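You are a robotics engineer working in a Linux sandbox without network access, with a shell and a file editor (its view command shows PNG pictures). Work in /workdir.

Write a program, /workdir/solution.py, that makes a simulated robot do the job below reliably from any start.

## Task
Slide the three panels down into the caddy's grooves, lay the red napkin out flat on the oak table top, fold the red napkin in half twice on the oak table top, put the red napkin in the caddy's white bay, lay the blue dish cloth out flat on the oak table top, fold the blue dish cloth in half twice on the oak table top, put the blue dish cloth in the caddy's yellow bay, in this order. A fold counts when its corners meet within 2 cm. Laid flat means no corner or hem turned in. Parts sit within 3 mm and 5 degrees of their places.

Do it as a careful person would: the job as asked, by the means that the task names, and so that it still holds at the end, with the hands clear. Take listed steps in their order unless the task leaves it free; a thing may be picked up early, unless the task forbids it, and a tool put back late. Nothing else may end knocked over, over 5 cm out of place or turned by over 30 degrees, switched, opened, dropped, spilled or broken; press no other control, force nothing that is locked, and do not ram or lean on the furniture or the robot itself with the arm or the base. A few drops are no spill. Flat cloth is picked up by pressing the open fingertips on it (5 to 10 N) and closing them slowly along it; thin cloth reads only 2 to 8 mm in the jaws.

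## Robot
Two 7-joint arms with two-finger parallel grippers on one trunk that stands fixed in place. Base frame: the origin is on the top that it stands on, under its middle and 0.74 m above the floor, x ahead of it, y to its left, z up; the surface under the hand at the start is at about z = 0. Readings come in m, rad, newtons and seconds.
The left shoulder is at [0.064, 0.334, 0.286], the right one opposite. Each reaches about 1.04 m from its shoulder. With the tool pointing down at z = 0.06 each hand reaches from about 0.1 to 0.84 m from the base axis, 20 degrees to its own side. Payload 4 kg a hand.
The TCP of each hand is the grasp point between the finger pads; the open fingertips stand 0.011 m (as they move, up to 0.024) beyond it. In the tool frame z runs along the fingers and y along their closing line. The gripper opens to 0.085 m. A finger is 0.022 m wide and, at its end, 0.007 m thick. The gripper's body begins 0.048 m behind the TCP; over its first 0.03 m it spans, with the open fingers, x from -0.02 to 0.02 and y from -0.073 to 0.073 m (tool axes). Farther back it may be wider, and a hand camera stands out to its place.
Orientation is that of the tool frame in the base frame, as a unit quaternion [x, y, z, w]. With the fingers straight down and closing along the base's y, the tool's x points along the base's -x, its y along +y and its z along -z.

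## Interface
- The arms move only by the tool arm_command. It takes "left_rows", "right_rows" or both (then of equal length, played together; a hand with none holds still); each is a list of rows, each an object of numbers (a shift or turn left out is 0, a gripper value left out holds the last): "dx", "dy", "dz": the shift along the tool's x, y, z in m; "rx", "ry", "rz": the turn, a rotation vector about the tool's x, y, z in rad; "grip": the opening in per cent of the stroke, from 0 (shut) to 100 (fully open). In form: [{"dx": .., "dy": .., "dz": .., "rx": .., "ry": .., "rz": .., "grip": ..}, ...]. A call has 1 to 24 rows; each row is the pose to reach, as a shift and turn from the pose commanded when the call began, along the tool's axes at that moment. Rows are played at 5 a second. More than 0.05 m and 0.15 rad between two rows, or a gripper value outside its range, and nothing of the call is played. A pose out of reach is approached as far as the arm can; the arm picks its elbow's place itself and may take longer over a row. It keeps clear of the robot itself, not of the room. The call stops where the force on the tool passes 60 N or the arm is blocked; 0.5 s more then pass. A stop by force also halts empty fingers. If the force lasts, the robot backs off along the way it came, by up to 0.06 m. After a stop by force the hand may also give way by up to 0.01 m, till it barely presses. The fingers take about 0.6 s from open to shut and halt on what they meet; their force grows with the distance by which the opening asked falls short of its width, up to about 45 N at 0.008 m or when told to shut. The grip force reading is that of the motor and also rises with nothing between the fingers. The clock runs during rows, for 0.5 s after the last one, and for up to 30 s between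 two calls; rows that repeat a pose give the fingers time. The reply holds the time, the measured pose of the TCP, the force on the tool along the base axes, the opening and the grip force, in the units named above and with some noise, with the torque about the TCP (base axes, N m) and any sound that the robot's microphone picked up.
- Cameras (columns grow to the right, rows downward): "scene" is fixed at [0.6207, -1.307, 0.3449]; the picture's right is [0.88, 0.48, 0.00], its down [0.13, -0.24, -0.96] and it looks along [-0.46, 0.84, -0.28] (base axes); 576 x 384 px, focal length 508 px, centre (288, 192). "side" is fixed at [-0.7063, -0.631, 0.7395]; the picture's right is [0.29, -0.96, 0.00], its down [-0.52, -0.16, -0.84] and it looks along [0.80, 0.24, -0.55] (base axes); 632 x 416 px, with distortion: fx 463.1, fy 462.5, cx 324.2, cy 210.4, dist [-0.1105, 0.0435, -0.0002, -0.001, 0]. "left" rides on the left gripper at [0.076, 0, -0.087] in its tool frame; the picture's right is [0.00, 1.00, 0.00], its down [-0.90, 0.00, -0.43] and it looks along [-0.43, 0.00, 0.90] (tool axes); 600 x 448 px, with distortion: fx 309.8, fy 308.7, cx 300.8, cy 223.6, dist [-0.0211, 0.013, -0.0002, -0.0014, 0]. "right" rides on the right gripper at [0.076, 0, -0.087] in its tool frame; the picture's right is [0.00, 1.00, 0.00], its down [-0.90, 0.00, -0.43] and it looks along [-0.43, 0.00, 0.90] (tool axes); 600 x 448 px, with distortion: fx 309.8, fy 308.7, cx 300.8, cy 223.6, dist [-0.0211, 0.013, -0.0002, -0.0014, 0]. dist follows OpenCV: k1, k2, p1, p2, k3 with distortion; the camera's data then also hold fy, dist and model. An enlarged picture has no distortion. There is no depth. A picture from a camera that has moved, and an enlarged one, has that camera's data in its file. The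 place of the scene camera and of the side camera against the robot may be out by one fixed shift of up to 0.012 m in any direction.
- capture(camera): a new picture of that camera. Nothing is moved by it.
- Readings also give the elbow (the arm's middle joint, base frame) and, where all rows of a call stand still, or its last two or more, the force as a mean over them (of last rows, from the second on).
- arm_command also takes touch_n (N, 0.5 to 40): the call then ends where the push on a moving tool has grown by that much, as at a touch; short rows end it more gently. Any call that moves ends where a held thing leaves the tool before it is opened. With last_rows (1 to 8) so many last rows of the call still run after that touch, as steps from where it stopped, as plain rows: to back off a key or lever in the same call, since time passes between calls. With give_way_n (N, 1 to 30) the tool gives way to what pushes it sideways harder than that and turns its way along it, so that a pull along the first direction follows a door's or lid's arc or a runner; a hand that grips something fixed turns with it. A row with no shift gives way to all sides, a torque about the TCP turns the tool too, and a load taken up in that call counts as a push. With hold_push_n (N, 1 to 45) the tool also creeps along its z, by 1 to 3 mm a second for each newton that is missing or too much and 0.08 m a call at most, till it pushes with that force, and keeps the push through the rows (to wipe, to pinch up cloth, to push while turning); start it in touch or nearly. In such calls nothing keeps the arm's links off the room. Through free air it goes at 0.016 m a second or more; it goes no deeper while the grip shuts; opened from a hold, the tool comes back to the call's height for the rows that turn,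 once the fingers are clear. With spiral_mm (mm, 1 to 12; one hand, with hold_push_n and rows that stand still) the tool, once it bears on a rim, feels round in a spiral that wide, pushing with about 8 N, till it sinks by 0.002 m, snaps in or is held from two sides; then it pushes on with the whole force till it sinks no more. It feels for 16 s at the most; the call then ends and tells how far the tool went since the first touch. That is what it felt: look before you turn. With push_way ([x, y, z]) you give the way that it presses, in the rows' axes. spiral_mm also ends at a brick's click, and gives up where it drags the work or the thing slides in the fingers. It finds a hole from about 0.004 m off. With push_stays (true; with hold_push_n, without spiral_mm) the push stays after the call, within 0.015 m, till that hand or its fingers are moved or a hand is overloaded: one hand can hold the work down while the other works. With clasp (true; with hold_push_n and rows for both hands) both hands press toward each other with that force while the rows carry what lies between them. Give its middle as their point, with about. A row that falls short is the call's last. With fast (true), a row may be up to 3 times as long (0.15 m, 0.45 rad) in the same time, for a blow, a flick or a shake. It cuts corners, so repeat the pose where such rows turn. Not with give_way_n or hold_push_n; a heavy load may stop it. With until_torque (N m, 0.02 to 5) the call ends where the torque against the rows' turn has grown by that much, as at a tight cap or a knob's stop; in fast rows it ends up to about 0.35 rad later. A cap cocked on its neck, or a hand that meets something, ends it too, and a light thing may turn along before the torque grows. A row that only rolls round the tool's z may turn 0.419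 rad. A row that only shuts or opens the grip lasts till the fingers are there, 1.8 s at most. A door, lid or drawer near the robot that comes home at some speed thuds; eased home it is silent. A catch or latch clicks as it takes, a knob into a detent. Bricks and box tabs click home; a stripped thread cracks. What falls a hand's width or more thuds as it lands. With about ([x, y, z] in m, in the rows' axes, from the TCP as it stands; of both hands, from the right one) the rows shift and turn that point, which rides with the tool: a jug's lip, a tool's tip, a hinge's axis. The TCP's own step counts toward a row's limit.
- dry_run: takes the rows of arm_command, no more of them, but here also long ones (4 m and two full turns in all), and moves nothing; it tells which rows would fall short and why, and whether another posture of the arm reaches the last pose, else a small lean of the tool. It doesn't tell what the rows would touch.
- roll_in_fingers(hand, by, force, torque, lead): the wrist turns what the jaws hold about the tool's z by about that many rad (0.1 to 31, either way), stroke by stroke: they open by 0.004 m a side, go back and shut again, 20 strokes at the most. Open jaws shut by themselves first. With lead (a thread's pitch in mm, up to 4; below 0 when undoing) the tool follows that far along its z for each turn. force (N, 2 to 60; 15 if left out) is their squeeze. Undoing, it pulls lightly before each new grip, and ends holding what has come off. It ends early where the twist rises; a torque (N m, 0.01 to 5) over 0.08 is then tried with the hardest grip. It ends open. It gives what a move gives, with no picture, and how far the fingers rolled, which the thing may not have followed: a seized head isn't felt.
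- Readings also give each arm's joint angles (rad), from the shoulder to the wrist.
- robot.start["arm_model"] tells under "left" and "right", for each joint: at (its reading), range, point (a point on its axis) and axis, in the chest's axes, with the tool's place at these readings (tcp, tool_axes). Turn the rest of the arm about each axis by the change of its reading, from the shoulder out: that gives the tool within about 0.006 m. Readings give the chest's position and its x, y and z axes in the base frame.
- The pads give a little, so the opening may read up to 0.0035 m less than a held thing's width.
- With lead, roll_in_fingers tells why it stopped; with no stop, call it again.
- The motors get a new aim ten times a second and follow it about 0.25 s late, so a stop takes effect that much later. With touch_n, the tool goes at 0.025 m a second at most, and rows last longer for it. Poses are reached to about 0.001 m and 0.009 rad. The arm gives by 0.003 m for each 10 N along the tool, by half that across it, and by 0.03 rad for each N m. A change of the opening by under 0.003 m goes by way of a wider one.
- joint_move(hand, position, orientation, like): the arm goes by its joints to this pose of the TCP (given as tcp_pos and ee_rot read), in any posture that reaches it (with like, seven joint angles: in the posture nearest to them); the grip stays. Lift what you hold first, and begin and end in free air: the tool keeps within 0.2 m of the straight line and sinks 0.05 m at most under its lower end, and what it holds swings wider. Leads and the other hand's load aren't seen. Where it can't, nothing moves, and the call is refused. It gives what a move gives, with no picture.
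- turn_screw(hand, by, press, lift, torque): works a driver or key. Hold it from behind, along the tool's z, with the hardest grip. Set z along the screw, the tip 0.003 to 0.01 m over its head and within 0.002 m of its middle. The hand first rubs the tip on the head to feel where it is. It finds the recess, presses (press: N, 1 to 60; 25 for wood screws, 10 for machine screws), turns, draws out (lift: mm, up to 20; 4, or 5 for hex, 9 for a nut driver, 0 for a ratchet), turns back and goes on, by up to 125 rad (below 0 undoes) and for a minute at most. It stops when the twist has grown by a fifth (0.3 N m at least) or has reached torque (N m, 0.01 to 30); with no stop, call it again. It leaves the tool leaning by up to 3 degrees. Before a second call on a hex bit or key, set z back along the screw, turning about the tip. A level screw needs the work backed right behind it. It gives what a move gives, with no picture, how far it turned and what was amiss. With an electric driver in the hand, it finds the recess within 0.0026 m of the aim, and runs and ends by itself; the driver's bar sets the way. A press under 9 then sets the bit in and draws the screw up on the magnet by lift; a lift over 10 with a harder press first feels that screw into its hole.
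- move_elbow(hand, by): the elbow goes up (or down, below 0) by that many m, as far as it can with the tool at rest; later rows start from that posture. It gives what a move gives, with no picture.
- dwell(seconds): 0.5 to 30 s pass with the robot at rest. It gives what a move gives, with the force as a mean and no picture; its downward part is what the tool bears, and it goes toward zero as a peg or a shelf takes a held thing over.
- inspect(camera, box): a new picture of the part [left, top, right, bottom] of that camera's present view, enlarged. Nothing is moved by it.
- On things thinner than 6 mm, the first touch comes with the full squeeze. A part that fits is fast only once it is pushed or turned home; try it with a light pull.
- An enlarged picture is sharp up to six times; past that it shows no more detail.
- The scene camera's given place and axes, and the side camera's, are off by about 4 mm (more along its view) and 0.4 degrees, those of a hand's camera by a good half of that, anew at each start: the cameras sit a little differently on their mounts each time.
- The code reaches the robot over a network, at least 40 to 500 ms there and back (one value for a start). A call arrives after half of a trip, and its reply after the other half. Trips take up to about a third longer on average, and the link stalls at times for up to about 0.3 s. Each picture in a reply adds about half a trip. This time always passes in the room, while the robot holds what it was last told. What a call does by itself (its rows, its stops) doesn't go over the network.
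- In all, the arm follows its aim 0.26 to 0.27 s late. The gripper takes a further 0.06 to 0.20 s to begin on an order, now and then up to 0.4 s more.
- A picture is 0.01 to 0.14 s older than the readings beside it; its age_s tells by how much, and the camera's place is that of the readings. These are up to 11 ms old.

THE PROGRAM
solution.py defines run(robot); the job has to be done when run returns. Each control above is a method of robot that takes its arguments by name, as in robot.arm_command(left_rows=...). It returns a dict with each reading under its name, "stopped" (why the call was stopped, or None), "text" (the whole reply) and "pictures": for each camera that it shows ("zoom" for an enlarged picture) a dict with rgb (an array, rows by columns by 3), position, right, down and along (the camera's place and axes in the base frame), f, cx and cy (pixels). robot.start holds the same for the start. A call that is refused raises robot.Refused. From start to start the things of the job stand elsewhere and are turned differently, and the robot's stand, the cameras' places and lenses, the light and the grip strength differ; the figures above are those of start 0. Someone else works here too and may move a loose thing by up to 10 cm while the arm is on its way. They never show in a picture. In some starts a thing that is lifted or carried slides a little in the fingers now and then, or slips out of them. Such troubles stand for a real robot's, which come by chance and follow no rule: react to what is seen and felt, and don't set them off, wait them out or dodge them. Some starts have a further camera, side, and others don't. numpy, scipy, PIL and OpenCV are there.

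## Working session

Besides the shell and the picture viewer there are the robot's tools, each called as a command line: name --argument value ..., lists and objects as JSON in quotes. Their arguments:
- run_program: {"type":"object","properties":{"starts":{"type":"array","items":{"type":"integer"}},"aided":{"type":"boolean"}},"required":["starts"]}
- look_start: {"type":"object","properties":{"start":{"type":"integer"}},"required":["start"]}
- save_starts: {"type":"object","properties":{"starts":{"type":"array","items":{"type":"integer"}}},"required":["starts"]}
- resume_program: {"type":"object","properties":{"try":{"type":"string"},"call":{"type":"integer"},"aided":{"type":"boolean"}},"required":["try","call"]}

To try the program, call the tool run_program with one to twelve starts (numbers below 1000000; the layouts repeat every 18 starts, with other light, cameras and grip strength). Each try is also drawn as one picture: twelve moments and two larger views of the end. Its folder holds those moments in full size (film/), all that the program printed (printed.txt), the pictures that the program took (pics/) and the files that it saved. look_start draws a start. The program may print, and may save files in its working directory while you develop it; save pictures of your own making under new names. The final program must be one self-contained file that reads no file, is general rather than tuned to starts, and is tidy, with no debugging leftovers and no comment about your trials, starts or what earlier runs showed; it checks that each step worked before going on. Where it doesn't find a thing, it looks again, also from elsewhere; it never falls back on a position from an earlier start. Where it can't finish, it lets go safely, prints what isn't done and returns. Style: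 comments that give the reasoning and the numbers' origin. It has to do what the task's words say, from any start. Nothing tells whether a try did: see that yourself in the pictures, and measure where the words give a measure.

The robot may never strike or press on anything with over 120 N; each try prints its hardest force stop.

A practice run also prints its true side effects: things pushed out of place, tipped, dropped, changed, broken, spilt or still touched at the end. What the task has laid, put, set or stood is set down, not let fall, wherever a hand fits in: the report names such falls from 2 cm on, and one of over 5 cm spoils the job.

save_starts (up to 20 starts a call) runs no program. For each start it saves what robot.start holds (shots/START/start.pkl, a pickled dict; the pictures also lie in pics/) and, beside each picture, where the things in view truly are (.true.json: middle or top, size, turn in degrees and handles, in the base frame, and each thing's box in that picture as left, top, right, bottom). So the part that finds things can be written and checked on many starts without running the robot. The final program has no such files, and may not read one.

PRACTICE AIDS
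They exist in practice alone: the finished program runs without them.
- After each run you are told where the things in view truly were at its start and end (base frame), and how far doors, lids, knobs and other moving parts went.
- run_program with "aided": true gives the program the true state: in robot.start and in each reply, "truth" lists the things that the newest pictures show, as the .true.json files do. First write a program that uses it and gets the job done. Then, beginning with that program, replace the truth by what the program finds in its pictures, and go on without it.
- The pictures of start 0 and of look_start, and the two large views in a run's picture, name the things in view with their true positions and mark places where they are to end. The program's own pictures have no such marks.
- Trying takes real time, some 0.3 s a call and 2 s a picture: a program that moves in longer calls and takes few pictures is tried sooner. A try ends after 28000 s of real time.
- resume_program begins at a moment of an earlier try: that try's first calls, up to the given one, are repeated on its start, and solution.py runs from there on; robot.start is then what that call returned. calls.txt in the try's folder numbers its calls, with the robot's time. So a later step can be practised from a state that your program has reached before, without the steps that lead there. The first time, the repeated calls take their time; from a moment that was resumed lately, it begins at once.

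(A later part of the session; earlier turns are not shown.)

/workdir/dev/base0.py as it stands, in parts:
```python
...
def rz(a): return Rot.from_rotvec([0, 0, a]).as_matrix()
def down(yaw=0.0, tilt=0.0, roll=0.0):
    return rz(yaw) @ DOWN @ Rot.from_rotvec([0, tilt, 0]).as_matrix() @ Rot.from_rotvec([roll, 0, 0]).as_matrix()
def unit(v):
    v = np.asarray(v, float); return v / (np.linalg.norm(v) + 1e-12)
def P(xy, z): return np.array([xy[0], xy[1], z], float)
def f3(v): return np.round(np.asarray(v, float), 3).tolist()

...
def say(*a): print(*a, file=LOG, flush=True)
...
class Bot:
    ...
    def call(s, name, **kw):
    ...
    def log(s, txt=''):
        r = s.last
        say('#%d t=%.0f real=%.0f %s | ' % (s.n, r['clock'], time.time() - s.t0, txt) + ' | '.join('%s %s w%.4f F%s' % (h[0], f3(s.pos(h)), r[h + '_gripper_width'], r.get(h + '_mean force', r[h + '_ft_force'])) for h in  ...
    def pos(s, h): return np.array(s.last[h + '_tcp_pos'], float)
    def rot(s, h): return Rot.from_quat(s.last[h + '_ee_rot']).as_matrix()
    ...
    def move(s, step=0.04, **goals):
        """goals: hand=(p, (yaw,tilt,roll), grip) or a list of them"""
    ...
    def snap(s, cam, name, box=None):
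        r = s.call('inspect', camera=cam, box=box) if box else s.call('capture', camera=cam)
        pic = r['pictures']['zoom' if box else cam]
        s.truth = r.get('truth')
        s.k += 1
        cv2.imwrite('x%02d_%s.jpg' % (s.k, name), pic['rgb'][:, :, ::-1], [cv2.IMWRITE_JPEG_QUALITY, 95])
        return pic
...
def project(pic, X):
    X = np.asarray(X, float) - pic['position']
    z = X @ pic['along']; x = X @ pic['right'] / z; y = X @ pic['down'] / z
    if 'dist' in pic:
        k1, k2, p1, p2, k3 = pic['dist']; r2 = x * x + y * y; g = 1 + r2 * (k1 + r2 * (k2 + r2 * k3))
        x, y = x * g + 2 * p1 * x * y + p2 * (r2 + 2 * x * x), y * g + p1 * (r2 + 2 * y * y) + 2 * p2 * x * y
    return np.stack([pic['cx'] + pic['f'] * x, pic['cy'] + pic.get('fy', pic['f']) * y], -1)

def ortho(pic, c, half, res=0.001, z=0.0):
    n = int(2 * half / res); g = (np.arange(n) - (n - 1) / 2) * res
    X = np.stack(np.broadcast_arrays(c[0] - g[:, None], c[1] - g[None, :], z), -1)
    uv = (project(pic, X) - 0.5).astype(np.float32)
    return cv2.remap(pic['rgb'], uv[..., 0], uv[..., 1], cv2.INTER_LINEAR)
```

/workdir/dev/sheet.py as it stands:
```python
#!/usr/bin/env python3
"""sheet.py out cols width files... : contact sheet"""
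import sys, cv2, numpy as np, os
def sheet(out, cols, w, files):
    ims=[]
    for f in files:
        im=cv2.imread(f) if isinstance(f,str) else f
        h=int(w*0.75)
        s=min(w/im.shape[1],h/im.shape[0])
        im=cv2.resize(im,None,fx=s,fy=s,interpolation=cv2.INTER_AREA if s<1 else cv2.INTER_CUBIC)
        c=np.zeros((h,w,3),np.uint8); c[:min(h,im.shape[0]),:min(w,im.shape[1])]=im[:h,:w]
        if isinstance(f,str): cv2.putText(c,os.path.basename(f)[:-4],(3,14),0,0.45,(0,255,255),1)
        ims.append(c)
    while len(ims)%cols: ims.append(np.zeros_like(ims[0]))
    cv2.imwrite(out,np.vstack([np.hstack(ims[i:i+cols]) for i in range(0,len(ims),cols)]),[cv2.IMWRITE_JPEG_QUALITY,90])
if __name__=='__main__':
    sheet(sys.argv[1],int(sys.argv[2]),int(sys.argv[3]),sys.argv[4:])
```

```bash
cd /workdir; f=""; for s in 0 1 3 9 12; do d=runs/004_start$s; f="$f $d/x02_pinched.jpg $d/x03_hang.jpg $d/x05_after1.jpg $d/x06_taut.jpg $d/x08_after2.jpg"; grep -h -E "pinched|taut|after|STOP" $d/log.txt | cut -c1-220; echo; done; python3 dev/sheet.py dev/v/a.jpg 5 380 $f
```

```text
#5 t=15 real=20 pinched | l [0.364, 0.179, 0.025] w0.0002 F[-1.07, 0.25, 6.72] | r [0.38, -0.36, 0.3] w0.0853 F[0.17, 0.05, -0.05]
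after1 [[0.231, 0.274, 0.014], [0.325, 0.164, 0.001], [0.473, 0.267, 0.006], [0.448, 0.347, 0.01]] 0.045 [0.229, 0.145, 0.18, 0.084]
#20 t=49 real=84 pinched | l [0.446, 0.264, 0.026] w0.0017 F[0.09, 0.24, 6.73] | r [0.337, 0.192, 0.025] w0.0017 F[0.0, -0.2, 6.6]
#22 t=54 real=104 taut | l [0.45, 0.07, 0.347] w0.0017 F[0.7, -1.5, 0.3] | r [0.448, -0.069, 0.346] w0.0017 F[0.4, 1.8, 1.2]
after2 [[0.294, 0.14, 0.012], [0.282, -0.091, 0.011], [0.479, -0.065, 0.001], [0.439, 0.124, 0.005]] 0.051 [0.146, 0.231, 0.199, 0.193]

#5 t=15 real=22 pinched | l [0.381, 0.239, 0.025] w0.0000 F[-1.33, 0.04, 6.81] | r [0.38, -0.36, 0.301] w0.0851 F[0.18, -0.07, -0.12]
after1 [[0.228, 0.283, 0.001], [0.302, 0.212, 0.013], [0.452, 0.288, 0.005], [0.422, 0.376, 0.019]] 0.048 [0.216, 0.103, 0.168, 0.094]
#20 t=57 real=118 pinched | l [0.408, 0.354, 0.027] w0.0041 F[0.88, -1.25, 7.03] | r [0.259, 0.286, 0.026] w0.0017 F[-0.26, -0.65, 6.54]
#22 t=65 real=145 taut | l [0.45, 0.115, 0.348] w0.0011 F[-0.2, -2.3, 0.1] | r [0.45, -0.115, 0.348] w0.0017 F[-0.4, 2.0, 0.3]
after2 [[0.231, -0.109, 0.008], [0.444, -0.173, 0.001], [0.544, 0.053, 0.001], [0.293, 0.135, 0.003]] 0.033 [0.252, 0.223, 0.247, 0.264]

#5 t=19 real=34 pinched | l [0.332, 0.193, 0.026] w0.0024 F[0.98, 0.37, 7.25] | r [0.38, -0.36, 0.3] w0.0851 F[-0.03, 0.04, 0.08]
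after1 [[0.371, -0.157, 0.005], [0.428, -0.165, 0.001], [0.485, 0.052, 0.007], [0.335, 0.131, 0.001]] 0.04 [0.29, 0.058, 0.224, 0.17]
#20 t=52 real=117 pinched | l [0.346, 0.104, 0.025] w0.0012 F[-0.25, -0.61, 6.74] | r [0.379, -0.129, 0.027] w0.0018 F[0.37, 0.48, 6.81]
#22 t=56 real=136 taut | l [0.45, 0.14, 0.348] w0.0012 F[-0.1, -2.0, -0.2] | r [0.45, -0.139, 0.348] w0.0018 F[-0.3, 1.4, 0.1]
after2 [[0.293, -0.111, 0.008], [0.357, -0.189, 0.002], [0.494, 0.0, 0.001], [0.289, 0.14, 0.008]] 0.027 [0.251, 0.101, 0.233, 0.248]

#5 t=13 real=23 pinched | l [0.473, 0.202, 0.027] w0.0120 F[0.47, 0.72, 6.38] | r [0.38, -0.36, 0.3] w0.0852 F[0.04, 0.15, -0.04]
after1 [[0.336, 0.102, 0.001], [0.344, -0.137, 0.002], [0.477, -0.157, 0.006], [0.473, 0.016, 0.001]] 0.041 [0.162, 0.239, 0.135, 0.173]
#20 t=50 real=127 pinched | l [0.35, 0.075, 0.026] w0.0020 F[-0.94, -0.73, 7.07] | r [0.359, -0.114, 0.026] w0.0017 F[-1.04, 0.51, 6.77]
#22 t=55 real=145 taut | l [0.45, 0.12, 0.348] w0.0020 F[-0.3, -2.3, 0.3] | r [0.451, -0.118, 0.348] w0.0017 F[0.1, 0.7, -0.5]
after2 [[0.293, -0.15, 0.001], [0.439, -0.163, 0.001], [0.502, 0.028, 0.012], [0.279, 0.136, 0.004]] 0.021 [0.286, 0.147, 0.201, 0.248]

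#5 t=19 real=41 pinched | l [0.334, 0.118, 0.026] w0.0020 F[-0.06, 0.61, 7.09] | r [0.38, -0.359, 0.3] w0.0849 F[0.02, 0.01, 0.06]
after1 [[0.332, -0.132, 0.014], [0.412, -0.168, 0.001], [0.479, 0.084, 0.016], [0.386, 0.117, 0.001]] 0.035 [0.255, 0.089, 0.261, 0.1]
#20 t=56 real=144 pinched | l [0.391, 0.087, 0.025] w0.0007 F[-1.46, -0.14, 8.72] | r [0.349, -0.108, 0.026] w0.0032 F[0.24, -0.61, 7.08]
#22 t=61 real=162 taut | l [0.45, 0.115, 0.347] w0.0007 F[-0.1, -1.8, -0.1] | r [0.45, -0.115, 0.347] w0.0020 F[-0.8, 1.6, -1.1]
after2 [[0.286, -0.133, 0.018], [0.449, -0.203, 0.004], [0.55, 0.052, 0.001], [0.286, 0.134, 0.001]] 0.026 [0.268, 0.178, 0.274, 0.276]
```

View /workdir/dev/v/a.jpg

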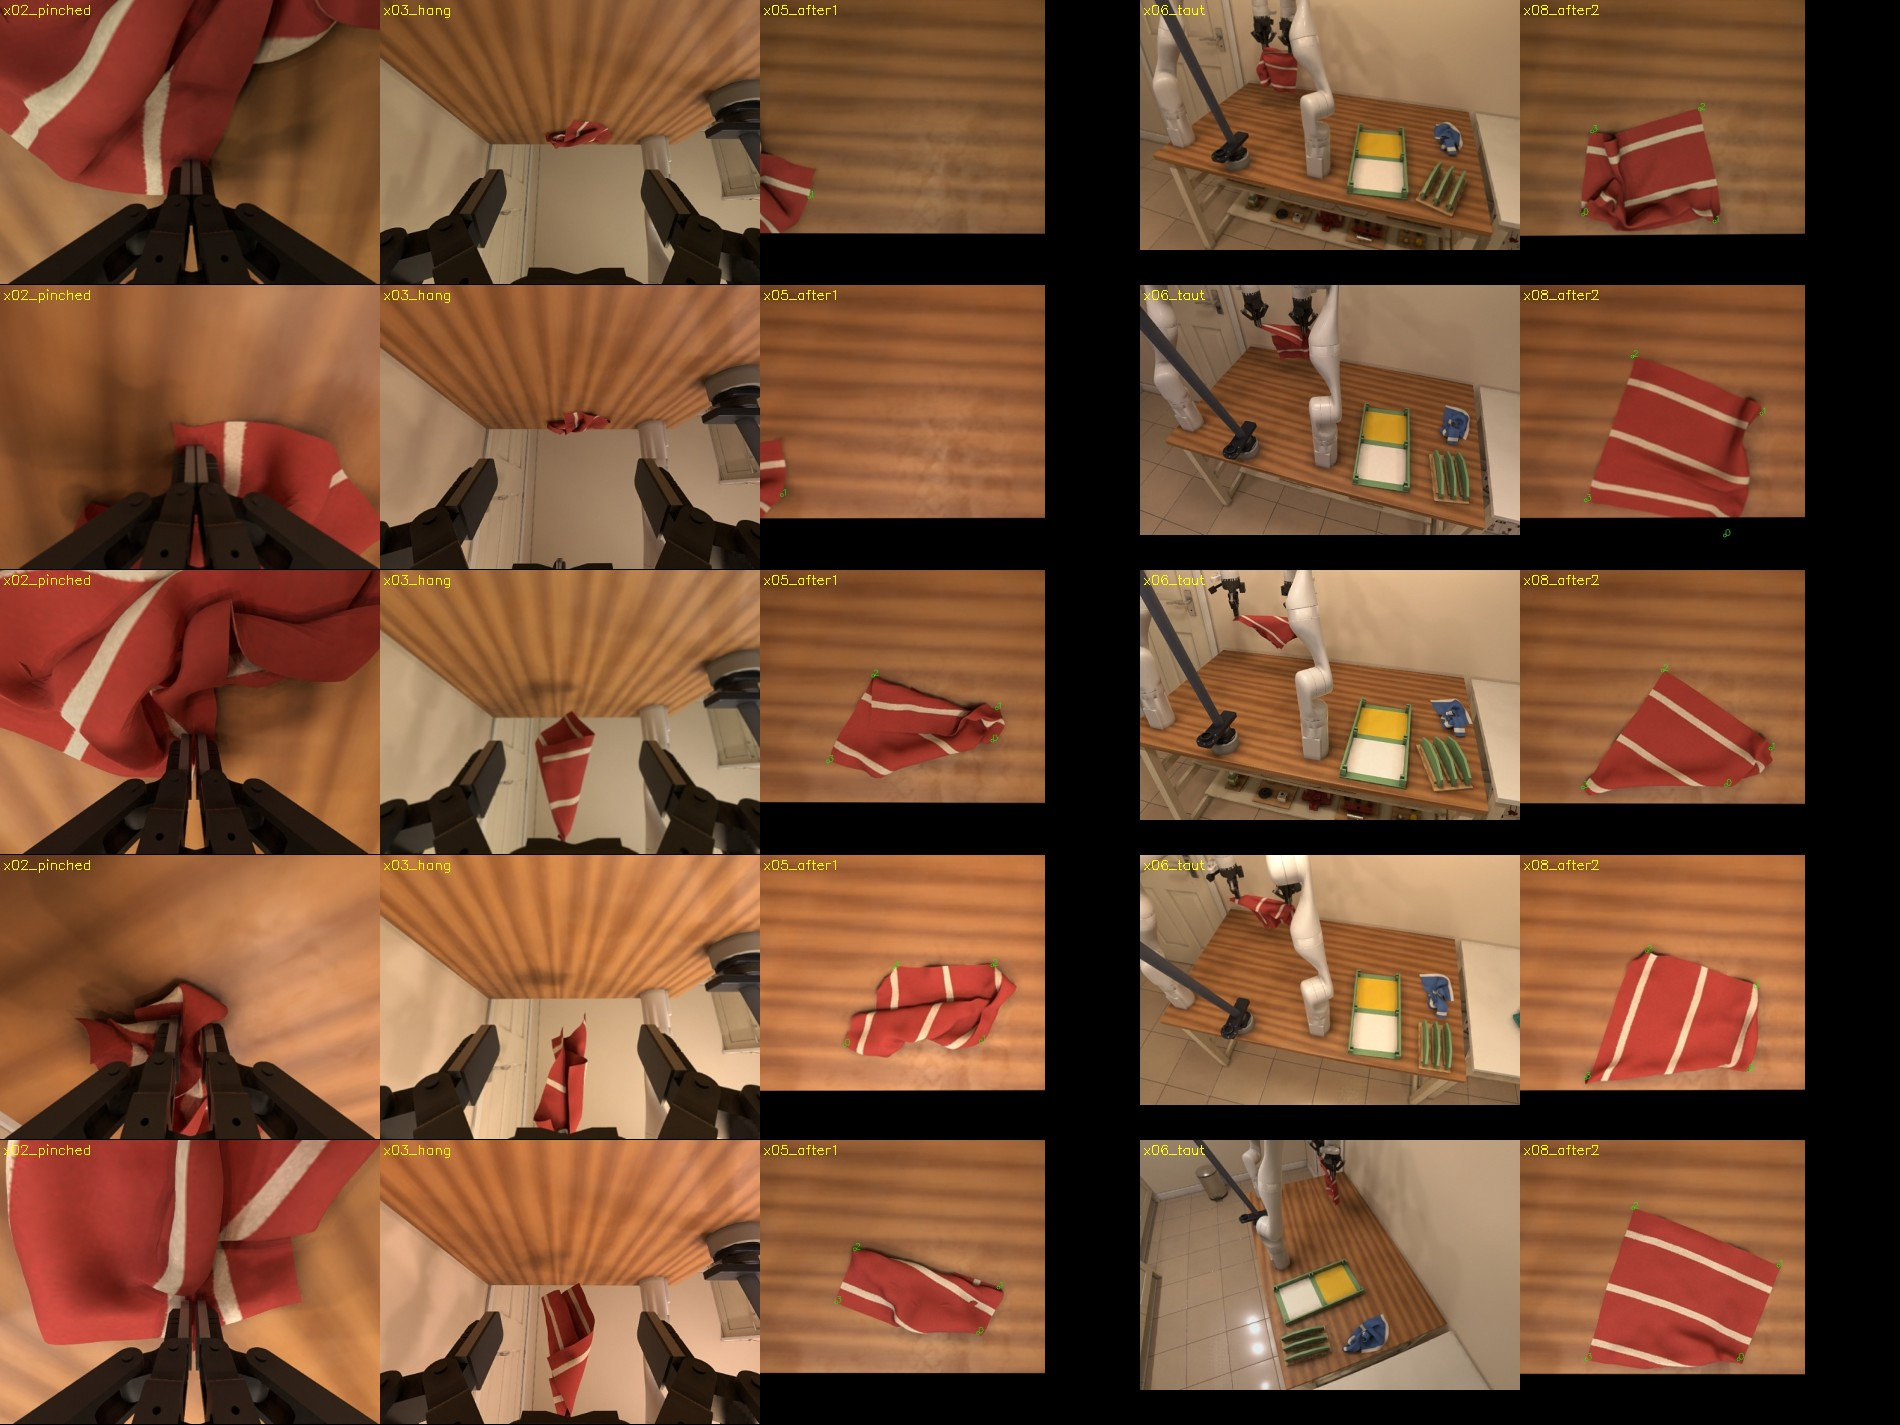

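```bash
cd /workdir
cat > dev/t1.py <<'EOF'
import cv2, numpy as np, sys
sys.path.insert(0,'dev')
from sheet import sheet
ims=[]
for f in ['shots/0/pics/000_left.png','shots/8/pics/000_left.png','shots/12/pics/000_left.png','shots/11/pics/000_right.png','shots/6/pics/000_right.png','runs/004_start9/x05_raw.jpg']:
    im=cv2.imread(f); g=cv2.GaussianBlur(im.astype(np.float32),(0,0),0.8)+4
    a=np.log(g[...,2]/g[...,1]); b=np.log(g[...,1]/g[...,0])
    H=np.zeros((450,600,3),np.uint8)
    u=np.clip(((a[:260]+0.8)*240).astype(int),0,599); v=np.clip(((1.6-b[:260])*200).astype(int),0,449)
    H[v,u]=np.clip(im[:260].astype(int)+30,0,255)
    for t in np.arange(-0.5,1.6,0.5):
        cv2.line(H,(int((t+0.8)*240),0),(int((t+0.8)*240),449),(70,70,70) if t else (200,200,200)); cv2.line(H,(0,int((1.6-t)*200)),(599,int((1.6-t)*200)),(70,70,70) if t else (200,200,200))
    ims+=[im,H,cv2.cvtColor(np.clip(b*200+60,0,255).astype(np.uint8),cv2.COLOR_GRAY2BGR)]
sheet('dev/v/a.jpg',6,320,ims)
EOF
python3 dev/t1.py
```

```text
(no output)
```

View /workdir/dev/v/a.jpg

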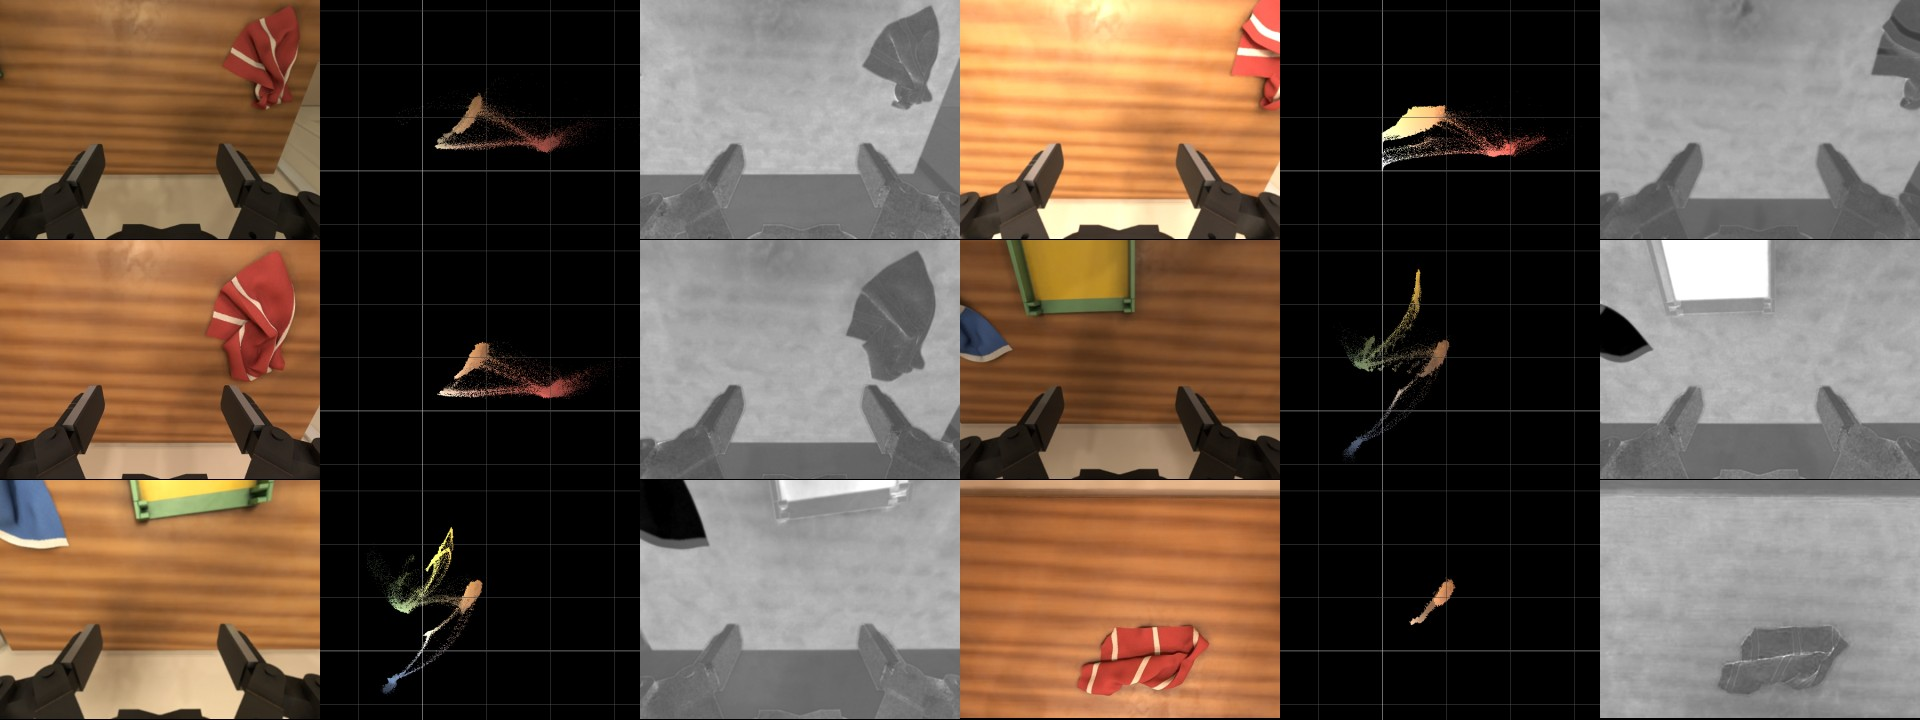

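```bash
cd /workdir; cat >> dev/base0.py <<'EOF'

CAM = np.array([0.076, 0, -0.087])
YAW = {'left': 1.25 * np.pi, 'right': 0.75 * np.pi}
PARK = {'left': [0.38, 0.36, 0.3], 'right': [0.38, -0.36, 0.3]}
def near_yaw(a, ref):
    return ref + (a - ref + np.pi / 2) % np.pi - np.pi / 2
def zoom_on(b, h, X, half, name, flip=True):
    R = b.rot(h); c = b.pos(h) + R @ CAM
    pic = dict(position=c, right=R @ [0, 1, 0], down=R @ [-0.903, 0, -0.43], along=R @ [-0.43, 0, 0.903], f=309.8, cx=300.8, cy=223.6)
    u, v = project(pic, X); r = 309.8 * half / np.linalg.norm(X - c)
    box = [int(np.clip(t, 0, m)) for t, m in ((u - r, 599), (v - 0.75 * r, 447), (u + r, 599), (v + 0.75 * r, 447))]
    p = b.call('inspect', camera=h, box=box)['pictures']['zoom']
    b.k += 1
    cv2.imwrite('x%02d_%s.jpg' % (b.k, name), p['rgb'][::-1, ::-1, ::-1] if flip else p['rgb'][:, :, ::-1])
    return p
EOF
cat > dev/exp3.py <<'EOF'
def main(robot):
    b = Bot(robot); b.call('dwell', seconds=0.5)
    K = np.array([0.55, 0.052]); e = unit(np.array([0.449, -0.203]) - K); n = np.array([e[1], -e[0]])  # e along far edge, n inward
    if n[0] > 0: n = -n
    dg = unit(e + n)
    b.move(left=(P(K, 0.15), YAW['left'], 50), right=(P(K + 0.25 * e + 0.06 * n, 0.13), (np.arctan2(-e[1], -e[0]), -0.8), 100))
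    def corner():
        pic = b.snap('left', 'find')
        im = ortho(pic, K, 0.08).astype(np.float32) + 4
        m = (np.log(im[..., 0] / im[..., 1]) > 0.85) & (im[..., 0] > 70)
        m = cv2.morphologyEx(m.astype(np.uint8), cv2.MORPH_OPEN, np.ones((2, 2)))
        i, j = np.nonzero(m); X = np.c_[K[0] - (i - 79.5) * 0.001, K[1] - (j - 79.5) * 0.001]
        return X[np.argmin(X @ dg)]
    for name, off, d, g, F in (('loop40', 0.02 * e + 0.028 * n, n, 47, 7), ('edge40', 0.02 * e + 0.008 * n, n, 47, 7), ('diagloop', 0.036 * dg, dg, 47, 7), ('diagedge', 0.016 * dg, dg, 47, 7), ('edge25', 0.02 * e + 0.004 * n, n, 30, 7)):
        y = near_yaw(np.arctan2(d[1], d[0]) - np.pi / 2, YAW['left'])
        b.move(left=(P(K, 0.14), y, 100))
        k = corner(); p = k + off
        say(name, f3(k))
        b.move(left=[(P(p, 0.035), y, g), (P(p, 0.035), y, g)])
        b.move(left=(P(p, 0.01), y, g), step=0.005, touch_n=3); b.log('touch')
        b.call('arm_command', left_rows=[{'grip': g}] * 2 + [{'grip': float(x)} for x in np.linspace(g, 0, 7)[1:]] + [{'grip': 0}], hold_push_n=F); b.log('pinched')
        zoom_on(b, 'right', P(p, 0.015), 0.05, name + '_shut')
        b.move(left=(P(p + 0.02 * n, 0.075), y, 0)); b.log('up')
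        zoom_on(b, 'right', P(p + 0.02 * n, 0.05), 0.06, name + '_up')
        b.move(left=(P(p, 0.031), y, 0))
        b.move(left=[(None, None, x) for x in (15, 30, 45, 60)])
        zoom_on(b, 'right', P(p, 0.015), 0.05, name + '_open')
        b.move(left=(P(K, 0.14), y, 60))
        zoom_on(b, 'right', P(p, 0.015), 0.05, name + '_after')
EOF
cat dev/base0.py dev/exp3.py > solution.py
```

```text
(no output)
```

resume_program --try "004_start12" --call 28 --aided true

```text
start 12: the program ran to its end; ended at 85 s after 4 calls; force stops 0; side effects: none; picture: runs/005_start12/film.png
truly, at the start (base frame, m): linen caddy middle [0.197, -0.573, 0.02], turned -85.0 degrees; caddy panel middle [0.065, -0.765, 0.043], turned -4.0 degrees; caddy panel middle [0.062, -0.811, 0.043], turned -4.0 degrees; caddy panel middle [0.059, -0.856, 0.043], turned -4.0 degrees; red napkin middle [0.396, 0.182, 0.012]; oak table top top [0.33, -0.28, 0.0], turned 90.0 degrees; caddy's white bay top [0.1, -0.581, 0.008], turned -85.0 degrees; blue dish cloth middle [0.322, -0.874, 0.015]; caddy's yellow bay top [0.294, -0.565, 0.008], turned -85.0 degrees
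truly, at the end (base frame, m): linen caddy middle [0.197, -0.573, 0.02], turned -85.0 degrees; caddy panel middle [0.065, -0.765, 0.043], turned -4.0 degrees; caddy panel middle [0.062, -0.811, 0.043], turned -4.0 degrees; caddy panel middle [0.059, -0.856, 0.043], turned -4.0 degrees; red napkin middle [0.452, -0.156, 0.014]; oak table top top [0.33, -0.28, 0.0], turned 90.0 degrees; caddy's white bay top [0.1, -0.581, 0.008], turned -85.0 degrees; blue dish cloth middle [0.322, -0.874, 0.015]; caddy's yellow bay top [0.294, -0.565, 0.008], turned -85.0 degrees
truly, parts that move: white praline box inner wall turns from 90 (shut) to 0 (open) degrees: 0 at the start, 0 to 0 on the way, 0 at the end; white praline box front wall turns from 90 (shut) to 0 (open) degrees: -0 at the start, -0 to -0 on the way, -0 at the end; white praline box wall top turns from 90 (shut) to 0 (open) degrees: -0 at the start, -0 to -0 on the way, -0 at the end; white praline box right side turns from 90 (shut) to 0 (open) degrees: 0 at the start, 0 to 0 on the way, 0 at the end
EXC ValueError: attempt to get argmin of an empty sequence
```

```bash
cd /workdir; d=$(ls -d runs/* | tail -1); echo $d; cut -c1-120 $d/log.txt; python3 dev/sheet.py dev/v/a.jpg 5 360 $d/x*.jpg
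```

```text
runs/005_start12
Traceback (most recent call last):
  File "solution.py", line 22, in run
    try: main(robot)
         ~~~~^^^^^^^
  File "solution.py", line 143, in main
    k = corner(); p = k + off
  File "solution.py", line 139, in corner
    return X[np.argmin(X @ dg)]
             ~~~~~~~~~^^^^^^^^
ValueError: attempt to get argmin of an empty sequence
```

View /workdir/dev/v/a.jpg

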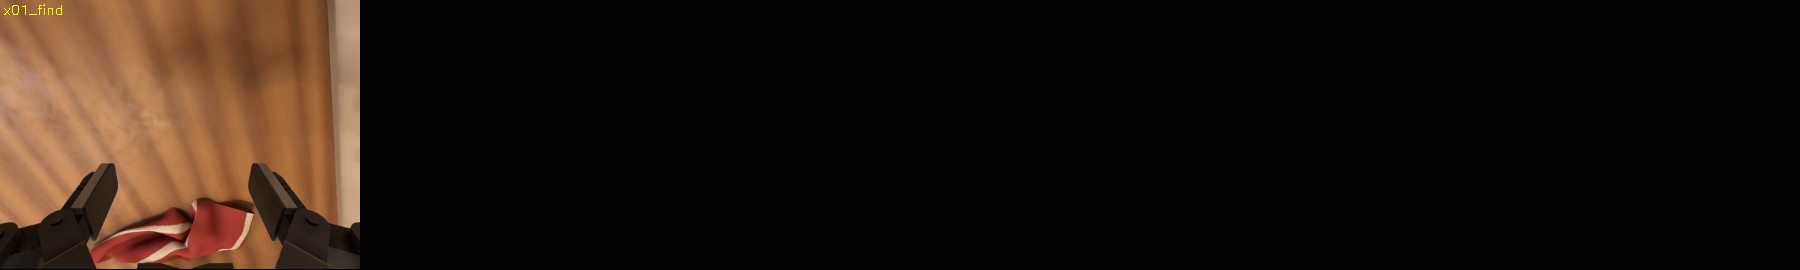

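```bash
cd /workdir; ls runs/005_start12/film runs/005_start12/pics; tail -8 runs/005_start12/calls.txt; tail -4 runs/004_start12/calls.txt; python3 dev/sheet.py dev/v/a.jpg 6 300 runs/005_start12/film/*
```

```text
runs/005_start12/film:
00_0s.png
01_6s.png
02_11s.png
03_27s.png
04_35s.png
05_42s.png
06_53s.png
07_61s.png
08_68s.png
09_79s.png
10_85s.png
11_85s.png

runs/005_start12/pics:
040_zoom.json
040_zoom.png
045_left.json
045_left.png
25 72.9 s arm_command
26 75.4 s arm_command
27 78.6 s arm_command
28 78.7 s inspect
29 80.0 s dwell
30 83.1 s arm_command
31 84.6 s arm_command
32 84.7 s capture
25 65.8 s arm_command
26 68.2 s arm_command
27 71.6 s arm_command
28 71.7 s inspect
```

View /workdir/dev/v/a.jpg

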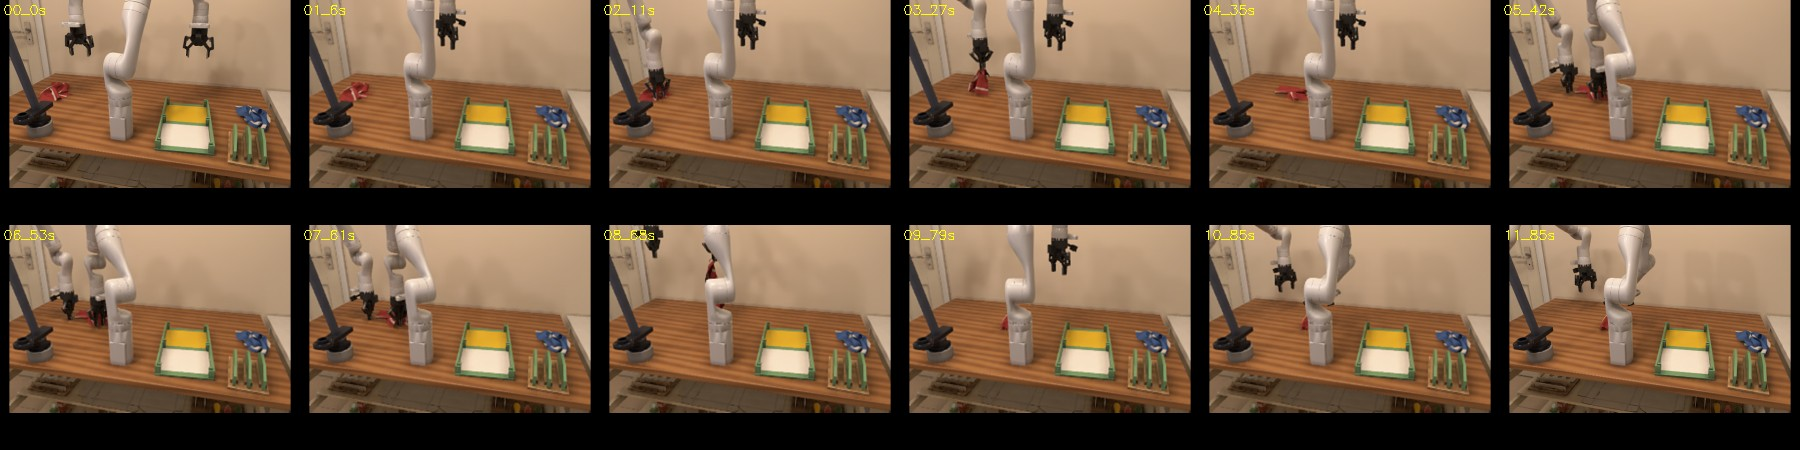

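```bash
cd /workdir
cat > dev/cloth0.py <<'EOF'

W = np.array([0.39, 0.0])
BASE = {'left': np.array([0.06, 0.33]), 'right': np.array([0.06, -0.33])}
OTHER = {'left': 'right', 'right': 'left'}
def perp(v): return np.array([-v[1], v[0]])
def ang(v): return np.arctan2(v[1], v[0])
def disc(r): return cv2.getStructuringElement(cv2.MORPH_ELLIPSE, (2 * r + 1, 2 * r + 1))

class Map:
    def __init__(s, pic, c, half, res=0.001, z=0.002):
        s.c, s.res, s.n = np.array(c[:2], float), res, int(2 * half / res)
        i, j = np.mgrid[:s.n, :s.n]
        X = s.world(np.stack([j, i], -1))
        uv = (project(pic, np.dstack([X, np.full(X.shape[:2], z)])) - 0.5).astype(np.float32)
        h, w = pic['rgb'].shape[:2]
        s.valid = (uv[..., 0] > 1) & (uv[..., 0] < w - 2) & (uv[..., 1] > 1) & (uv[..., 1] < h - 2)
        s.rgb = cv2.remap(pic['rgb'], uv[..., 0], uv[..., 1], cv2.INTER_LINEAR)
    def world(s, uv): return s.c - (np.asarray(uv, float)[..., ::-1] - (s.n - 1) / 2) * s.res
    def px(s, X): return ((s.c - np.asarray(X)[..., :2]) / s.res + (s.n - 1) / 2)[..., ::-1]
    def at(s, im, X):
        uv = np.clip(np.round(s.px(X)).astype(int), 0, s.n - 1)
        return im[uv[..., 1], uv[..., 0]]

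def chroma(rgb, valid):
    g = cv2.GaussianBlur(rgb.astype(np.float32), (0, 0), 0.8) + 4
    a, b = np.log(g[..., 0] / g[..., 1]), np.log(g[..., 1] / g[..., 2])
    wood = valid & (b > 0.36) & (b < 1.0) & (a > 0.12) & (a < 0.75)
    if wood.sum() < 200: return a - 0.43, b - 0.6, g.mean(2) / 110
    return a - np.median(a[wood]), b - np.median(b[wood]), g.mean(2) / np.median(g.mean(2)[wood])

class Cloth:
    def __init__(s, m, colour):
        s.map = m
        da, db, lum = chroma(m.rgb, m.valid)
        core = ((da - db > 0.45) & (da > 0.15)) if colour == 'red' else ((db < -0.65) & (da < -0.4))
        core = cv2.morphologyEx((core & m.valid).astype(np.uint8), cv2.MORPH_OPEN, disc(1))
        near = cv2.dilate(cv2.morphologyEx(core, cv2.MORPH_OPEN, disc(2)), disc(int(0.018 / m.res))) > 0
        pale = near & m.valid & (db < -0.22) & (lum > 0.45)
        both = cv2.morphologyEx((core | pale).astype(np.uint8), cv2.MORPH_CLOSE, disc(1))
        both = cv2.morphologyEx(both, cv2.MORPH_OPEN, np.ones((2, 2), np.uint8), anchor=(0, 0)) | core
        cs = cv2.findContours(both, cv2.RETR_EXTERNAL, cv2.CHAIN_APPROX_NONE)[0]
        s.area = 0
        if not cs: return
        c = max(cs, key=cv2.contourArea)
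        s.mask = cv2.drawContours(np.zeros_like(both), [c], -1, 1, -1)
        s.white = pale & (core == 0) & (s.mask > 0)
        s.area = s.mask.sum() * m.res ** 2
        s.depth = cv2.distanceTransform(s.mask, cv2.DIST_L2, 5) * m.res
        s.cut = bool((cv2.dilate(s.mask, disc(2)) > 0)[~m.valid].any() or s.mask[0].any() or s.mask[-1].any() or s.mask[:, 0].any() or s.mask[:, -1].any())
        q = m.world(c[:, 0]); q = np.vstack([q, q[:1]])
        d = np.r_[0, np.cumsum(np.linalg.norm(np.diff(q, axis=0), axis=1))]
        t = np.arange(0, d[-1], 0.001)
        s.line = np.c_[np.interp(t, d, q[:, 0]), np.interp(t, d, q[:, 1])]
        if np.sum(s.line[:, 0] * np.roll(s.line[:, 1], -1) - s.line[:, 1] * np.roll(s.line[:, 0], -1)) < 0: s.line = s.line[::-1]
        s.points = m.world(np.argwhere(s.mask[::4, ::4])[:, ::-1] * 4)
        s.centre = s.points.mean(0)
    def turn(s, k):
        a, b = s.line - np.roll(s.line, k, 0), np.roll(s.line, -k, 0) - s.line
        return np.arctan2(a[:, 0] * b[:, 1] - a[:, 1] * b[:, 0], (a * b).sum(1))
    def tips(s):
        t8, t22, t45 = s.turn(8), s.turn(22), s.turn(45)
        sc = t22 + 0.5 * t8; n = len(sc); out = []
        for i in np.argsort(-sc):
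            if t22[i] < 0.45: continue
            if any(min((i - o['i']) % n, (o['i'] - i) % n) < 25 for o in out): continue
            p = s.line[i]
            inward = unit(unit(s.line[(i + 30) % n] - p) + unit(s.line[i - 30] - p))
            q = np.exp(-((t22[i] - np.pi / 2) / 0.55) ** 2) if t22[i] < np.pi / 2 else 1.0
            q *= np.clip(t8[i] / 1.25, 0, 1) ** 1.5
            q *= 0.6 + 0.4 * np.exp(-((t45[i] - np.pi / 2) / 0.5) ** 2)
            out.append(dict(i=i, p=p, inward=inward, q=q, turn=t22[i]))
        return out

def best_pair(cl, L):
    tips = cl.tips(); best = None
    for i, A in enumerate(tips):
        for B in tips[:i]:
            v = A['p'] - B['p']; d = np.linalg.norm(v)
            if d < 0.13: continue
            side = (cl.points - A['p']) @ perp(v / d)
            beyond = min((side > 0.01).mean(), (side < -0.01).mean())
            sc = min(d, L) / L + 0.5 * (A['q'] + B['q']) - 2.5 * beyond - 8 * max(0, d / L - 1.04)
            if best is None or sc > best[0]: best = (sc, A, B)
    return best

def look(b, c, colour, name, h='right', away=True):
    tilt = 0.2; yaw = np.pi if abs(c[1]) < 0.5 else np.pi / 2
    z = 0.60 if abs(c[1]) < 0.5 else 0.5
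    R = down(yaw, tilt); p = P(c, z) - R @ CAM
    g = {h: [(P(b.pos(h), max(0.15, b.pos(h)[2])), None, None), (p, (yaw, tilt), 100), (p, (yaw, tilt), 100)]}
    o = OTHER[h]
    g[o] = [(P(b.pos(o), max(0.15, b.pos(o)[2])), None, None), (PARK[o], YAW[o], 100)]
    b.move(**g)
    pic = b.call('inspect', camera=h, box=[122, 0, 478, 266])['pictures']['zoom']
    b.k += 1
    pickle.dump(pic, open('p%02d_%s.pkl' % (b.k, name), 'wb'))
    cl = Cloth(Map(pic, c, 0.27), colour)
    cl.name = 'x%02d_%s.jpg' % (b.k, name)
    draw(cl)
    return cl

def draw(cl, marks=(), txt=''):
    im = cl.map.rgb.copy()
    if cl.area:
        for t in cl.tips():
            uv = tuple(cl.map.px(t['p']).astype(int)); cv2.putText(im, '%.1f' % t['q'], uv, 0, 0.45, (0, 255, 0), 1)
        for p, d, w in marks:
            for sgn in (1, -1):
                f = p + sgn * d * w / 2
                cv2.line(im, tuple(cl.map.px(f - 0.011 * perp(d)).astype(int)), tuple(cl.map.px(f + 0.011 * perp(d)).astype(int)), (0, 255, 255), 2)
    cv2.putText(im, 'A=%.4f %s' % (cl.area, txt), (5, 530), 0, 0.7, (255, 255, 255), 2)
    cv2.imwrite(cl.name, im[:, :, ::-1])

def yaw_room(h, p):
    phi = ang(np.asarray(p)[:2] - BASE[h])
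    return phi + 0.2, phi + 2 * np.pi - 0.2

def yaw_options(h, p, d):
    lo, hi = yaw_room(h, p)
    return [y for y in ang(d) + np.pi / 2 + np.pi * np.arange(-3, 4) if lo <= y <= hi]

def cam_dir(y): return -np.array([np.cos(y), np.sin(y)])

def pinch(b, spots, F=7):
    """spots: hand -> (xy, yaw, opening)"""
    g = {h: w / 0.085 * 100 for h, (p, y, w) in spots.items()}
    b.move(**{h: [(P(p, 0.14), y, g[h]), (P(p, 0.05), y, g[h]), (P(p, 0.035), y, g[h])] for h, (p, y, w) in spots.items()})
    b.move(**{h: (P(p, 0.018), y, g[h]) for h, (p, y, w) in spots.items()}, step=0.004, touch_n=3)
    b.call('arm_command', **{h + '_rows': [{'grip': g[h]}] * 3 + [{'grip': float(x)} for x in np.linspace(g[h], 0, 7)[1:]] + [{'grip': 0}] for h in spots}, hold_push_n=F)
    b.log('pinched')
    return {h: b.last[h + '_gripper_width'] for h in spots}

def grip_spot(cl, tip, n, style):
    """returns centre, closing direction, opening"""
    d = tip['inward']
    if style.startswith('perp') and n is not None:
        e = perp(n) * np.sign(perp(n) @ d)
        inner, w = (0.048, 0.04) if style.endswith('loop') else (0.028, 0.04)
        for t in np.arange(0.018, 0.034, 0.003):
            line = tip['p'] + t * e + np.arange(-0.03, 0.03, 0.001)[:, None] * n
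            on = np.flatnonzero(cl.map.at(cl.mask, line))
            if len(on):
                edge = line[on[0]]
                if cl.map.at(cl.depth, edge + (inner + 0.003) * n) > 0.010: return edge + (inner - w / 2) * n, n, w
    inner, w = (0.056, 0.04) if style.endswith('loop') else (0.038, 0.045)
    return tip['p'] + (inner - w / 2) * d, d, w

def lift_one(b, cl, style, target):
    h = 'left' if cl.centre[1] > target[1] else 'right'
    tips = [t for t in cl.tips() if 0.25 < np.linalg.norm(t['p'] + 0.03 * t['inward'] - BASE[h]) < 0.68]
    t = max(tips, key=lambda t: t['q'])
    p, d, w = grip_spot(cl, t, None, style); draw(cl, [(p, d, w)], style)
    y = min(yaw_options(h, p, d), key=lambda y: abs(y - np.pi))
    if pinch(b, {h: (p, y, w)})[h] < 0.0005:
        b.move(**{h: [(P(p, 0.035), y, 50), (None, None, 50), (P(p, 0.15), y, 50)]}); return False
    s = 1 if h == 'left' else -1
    if cl.centre[1] < -0.5:
        way = [(P(p, 0.1), y, 0), ([0.36, -0.72, 0.33], y, 0), ([0.33, -0.64, 0.5], y, 0), ([0.36, target[1] - 0.22, 0.5], y, 0)]
    else:
        way = [(P(p, 0.1), y, 0), ([target[0], target[1] + 0.22, 0.45], y, 0)]
    if h == 'left':
        b.move(left=way, right=([0.36, -0.5, 0.3], YAW['right'], 100))
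    else:
        b.move(right=way, left=([0.36, 0.5, 0.3], YAW['left'], 100))
    b.move(**{h: [([target[0], target[1] + s * 0.2, 0.40], y, 0), ([target[0], target[1] - s * 0.18, 0.032], y, 0)]}, step=0.035)
    b.move(**{h: [(None, None, x) for x in (20, 40, 60)] + [(P(b.pos(h), 0.15), None, 60)]})
    return True

def lift_two(b, cl, A, B, style, target, L):
    v = unit(A['p'] - B['p']); n = perp(v) * np.sign((cl.centre - A['p']) @ perp(v))
    best = None
    for tl, tr in ((A, B), (B, A)):
        S = {'left': grip_spot(cl, tl, n, style), 'right': grip_spot(cl, tr, n, style)}
        line = tl['p'] - tr['p']; th = (ang(line) - np.pi / 2 + np.pi) % (2 * np.pi) - np.pi
        cost = abs(th); Y = {}
        for h, s in (('left', 1), ('right', -1)):
            p, d, w = S[h]; opts = []
            lo = yaw_room(h, [0.26, s * 0.12 + target[1]]); hi = yaw_room(h, [0.57, s * 0.12 + target[1]])
            for y in yaw_options(h, p, d):
                y1 = np.clip(y - th, max(lo[0], hi[0]), min(lo[1], hi[1]))
                c = abs(y1 - y + th) + max(0, -s * cam_dir(y) @ unit(line) + 0.3) * (1 if np.linalg.norm(line) > 0.22 else 3) + 50 * max(0, p[0] + 0.12 * cam_dir(y)[0] - 0.69)
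                opts.append((c, y, y1))
            c, y, y1 = min(opts); cost += c; Y[h] = (y, y1)
            r = np.linalg.norm(p - BASE[h]); cost += 100 * (max(0, 0.25 - r) + max(0, r - 0.7))
        if best is None or cost < best[0]: best = (cost, S, Y, th)
    cost, S, Y, th = best
    draw(cl, list(S.values()), style)
    say('plan', round(cost, 2), 'th', round(th, 2), {h: f3(Y[h]) for h in Y})
    b.move(**{h: (P(S[h][0] + 0.04 * unit(S[h][0] - S[OTHER[h]][0]), 0.25), Y[h][0], 50) for h in S})
    wd = pinch(b, {h: (S[h][0], Y[h][0], S[h][2]) for h in S})
    if min(wd.values()) < 0.0005:
        b.move(**{h: [(P(b.pos(h), 0.032), None, 50), (None, None, 50), (P(b.pos(h), 0.15), None, 50)] for h in S}); return False
    way = 1 if (rz(-th)[:2, :2] @ n)[0] < 0 else -1          # lay down toward the held edge's outward side
    x0, x1 = target[0] - way * 0.18, target[0] + way * 0.13
    mid = (b.pos('left') + b.pos('right'))[:2] / 2; half = (b.pos('left') - b.pos('right'))[:2] / 2 * 0.96
    path = {h: [] for h in S}
    N = int(max(9, abs(th) / 0.1 + 4))
    for i in range(1, N + 1):
        f = i / N; fr = np.clip((i - 3) / (N - 3), 0, 1)
        for h, s in (('left', 1), ('right', -1)):
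            c = mid + (np.array([x0, target[1]]) - mid) * f
            path[h].append((P(c + s * rz(-th * fr)[:2, :2] @ half, 0.025 + 0.32 * min(1, i / 8)), Y[h][0] + (Y[h][1] - Y[h][0]) * fr, 0))
    b.move(**path, step=0.048)
    b.move(**{h: ([x0, target[1] + s * 0.19, 0.345], None, 0) for h, s in (('left', 1), ('right', -1))}, step=0.004, touch_n=2)
    b.log('taut')
    e = (b.pos('left')[1] - b.pos('right')[1]) / 2 - 0.003
    b.move(**{h: [([x0, target[1] + s * e, 0.31], None, 0), ([x1 - way * 0.02, target[1] + s * e, 0.035], None, 0), ([x1, target[1] + s * e, 0.03], None, 0)] for h, s in (('left', 1), ('right', -1))}, step=0.03)
    b.move(**{h: [(None, None, x) for x in (20, 40, 60)] + [(P(b.pos(h), 0.15), None, 60)] for h in S})
    return True

def start_id(robot):
    T = [(0.3864, -0.5839), (0.3881, -0.4924), (0.4156, -0.6272), (0.4261, -0.46), (0.4894, -0.5042), (0.4327, -0.4873), (0.4948, -0.5669), (0.4672, -0.5176), (0.4114, -0.6301), (0.4568, -0.5859), (0.4342, -0.589), (0.4111, -0.4734), (0.4644, -0.5921), (0.4607, -0.6277), (0.4963, -0.5318), (0.4828, -0.577), (0.3738, -0.4907), (0.4478, -0.5532)]
    return int(np.argmin(np.linalg.norm(np.array(T) - robot.start['right_tcp_pos'][:2], axis=1)))
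EOF
cat > dev/exp4.py <<'EOF'
def main(robot):
    b = Bot(robot); k = start_id(robot)
    style = ['diagedge', 'diagloop', 'perpedge', 'perploop'][k % 4]
    colour = 'red' if (k // 4) % 2 == 0 else 'blue'
    target = W + ([0, -0.07] if colour == 'blue' else 0); L = 0.275
    say(k, style, colour)
    for i in range(3):
        cl = look(b, [0.37, 0.25], colour, 'first', 'left') if colour == 'red' else look(b, [0.35, -0.8], colour, 'first')
        if lift_one(b, cl, style, target): break
    for i in range(4):
        cl = look(b, target, colour, 'it%d' % i)
        sc, A, B = best_pair(cl, L)
        say('it', i, round(cl.area, 4), round(sc, 2))
        lift_two(b, cl, A, B, style, target, L)
    cl = look(b, target, colour, 'end'); b.log('end')
EOF
cat dev/base0.py dev/cloth0.py dev/exp4.py > solution.py; cat > dev/t2.py <<'EOF'
import sys,pickle,os; os.chdir('/tmp'); sys.path.insert(0,'/workdir'); sys.path.insert(0,'/workdir/dev')
from solution import *
from sheet import sheet
ims=[]
for s,cam,c,col in ((0,'left',[0.37,0.25],'red'),(12,'left',[0.37,0.2],'red'),(0,'right',[0.38,-0.8],'blue'),(8,'right',[0.38,-0.8],'blue')):
    pic=pickle.load(open(f'/workdir/shots/{s}/start.pkl','rb')); pic=pic.get('pictures',pic)[cam]
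    cl=Cloth(Map(pic,c,0.27),col); cl.name='/tmp/a.jpg'; sc,A,B=best_pair(cl,0.275)
    v = unit(A['p'] - B['p']); n = perp(v) * np.sign((cl.centre - A['p']) @ perp(v))
    draw(cl,[grip_spot(cl,t,n,'perpedge') for t in (A,B)]); im=cv2.imread('/tmp/a.jpg'); cv2.polylines(im,[cl.map.px(cl.line).astype(int)],True,(255,255,0)); ims.append(im)
sheet('/workdir/dev/v/a.jpg',4,480,ims)
EOF
python3 dev/t2.py
```

```text
(no output)
```

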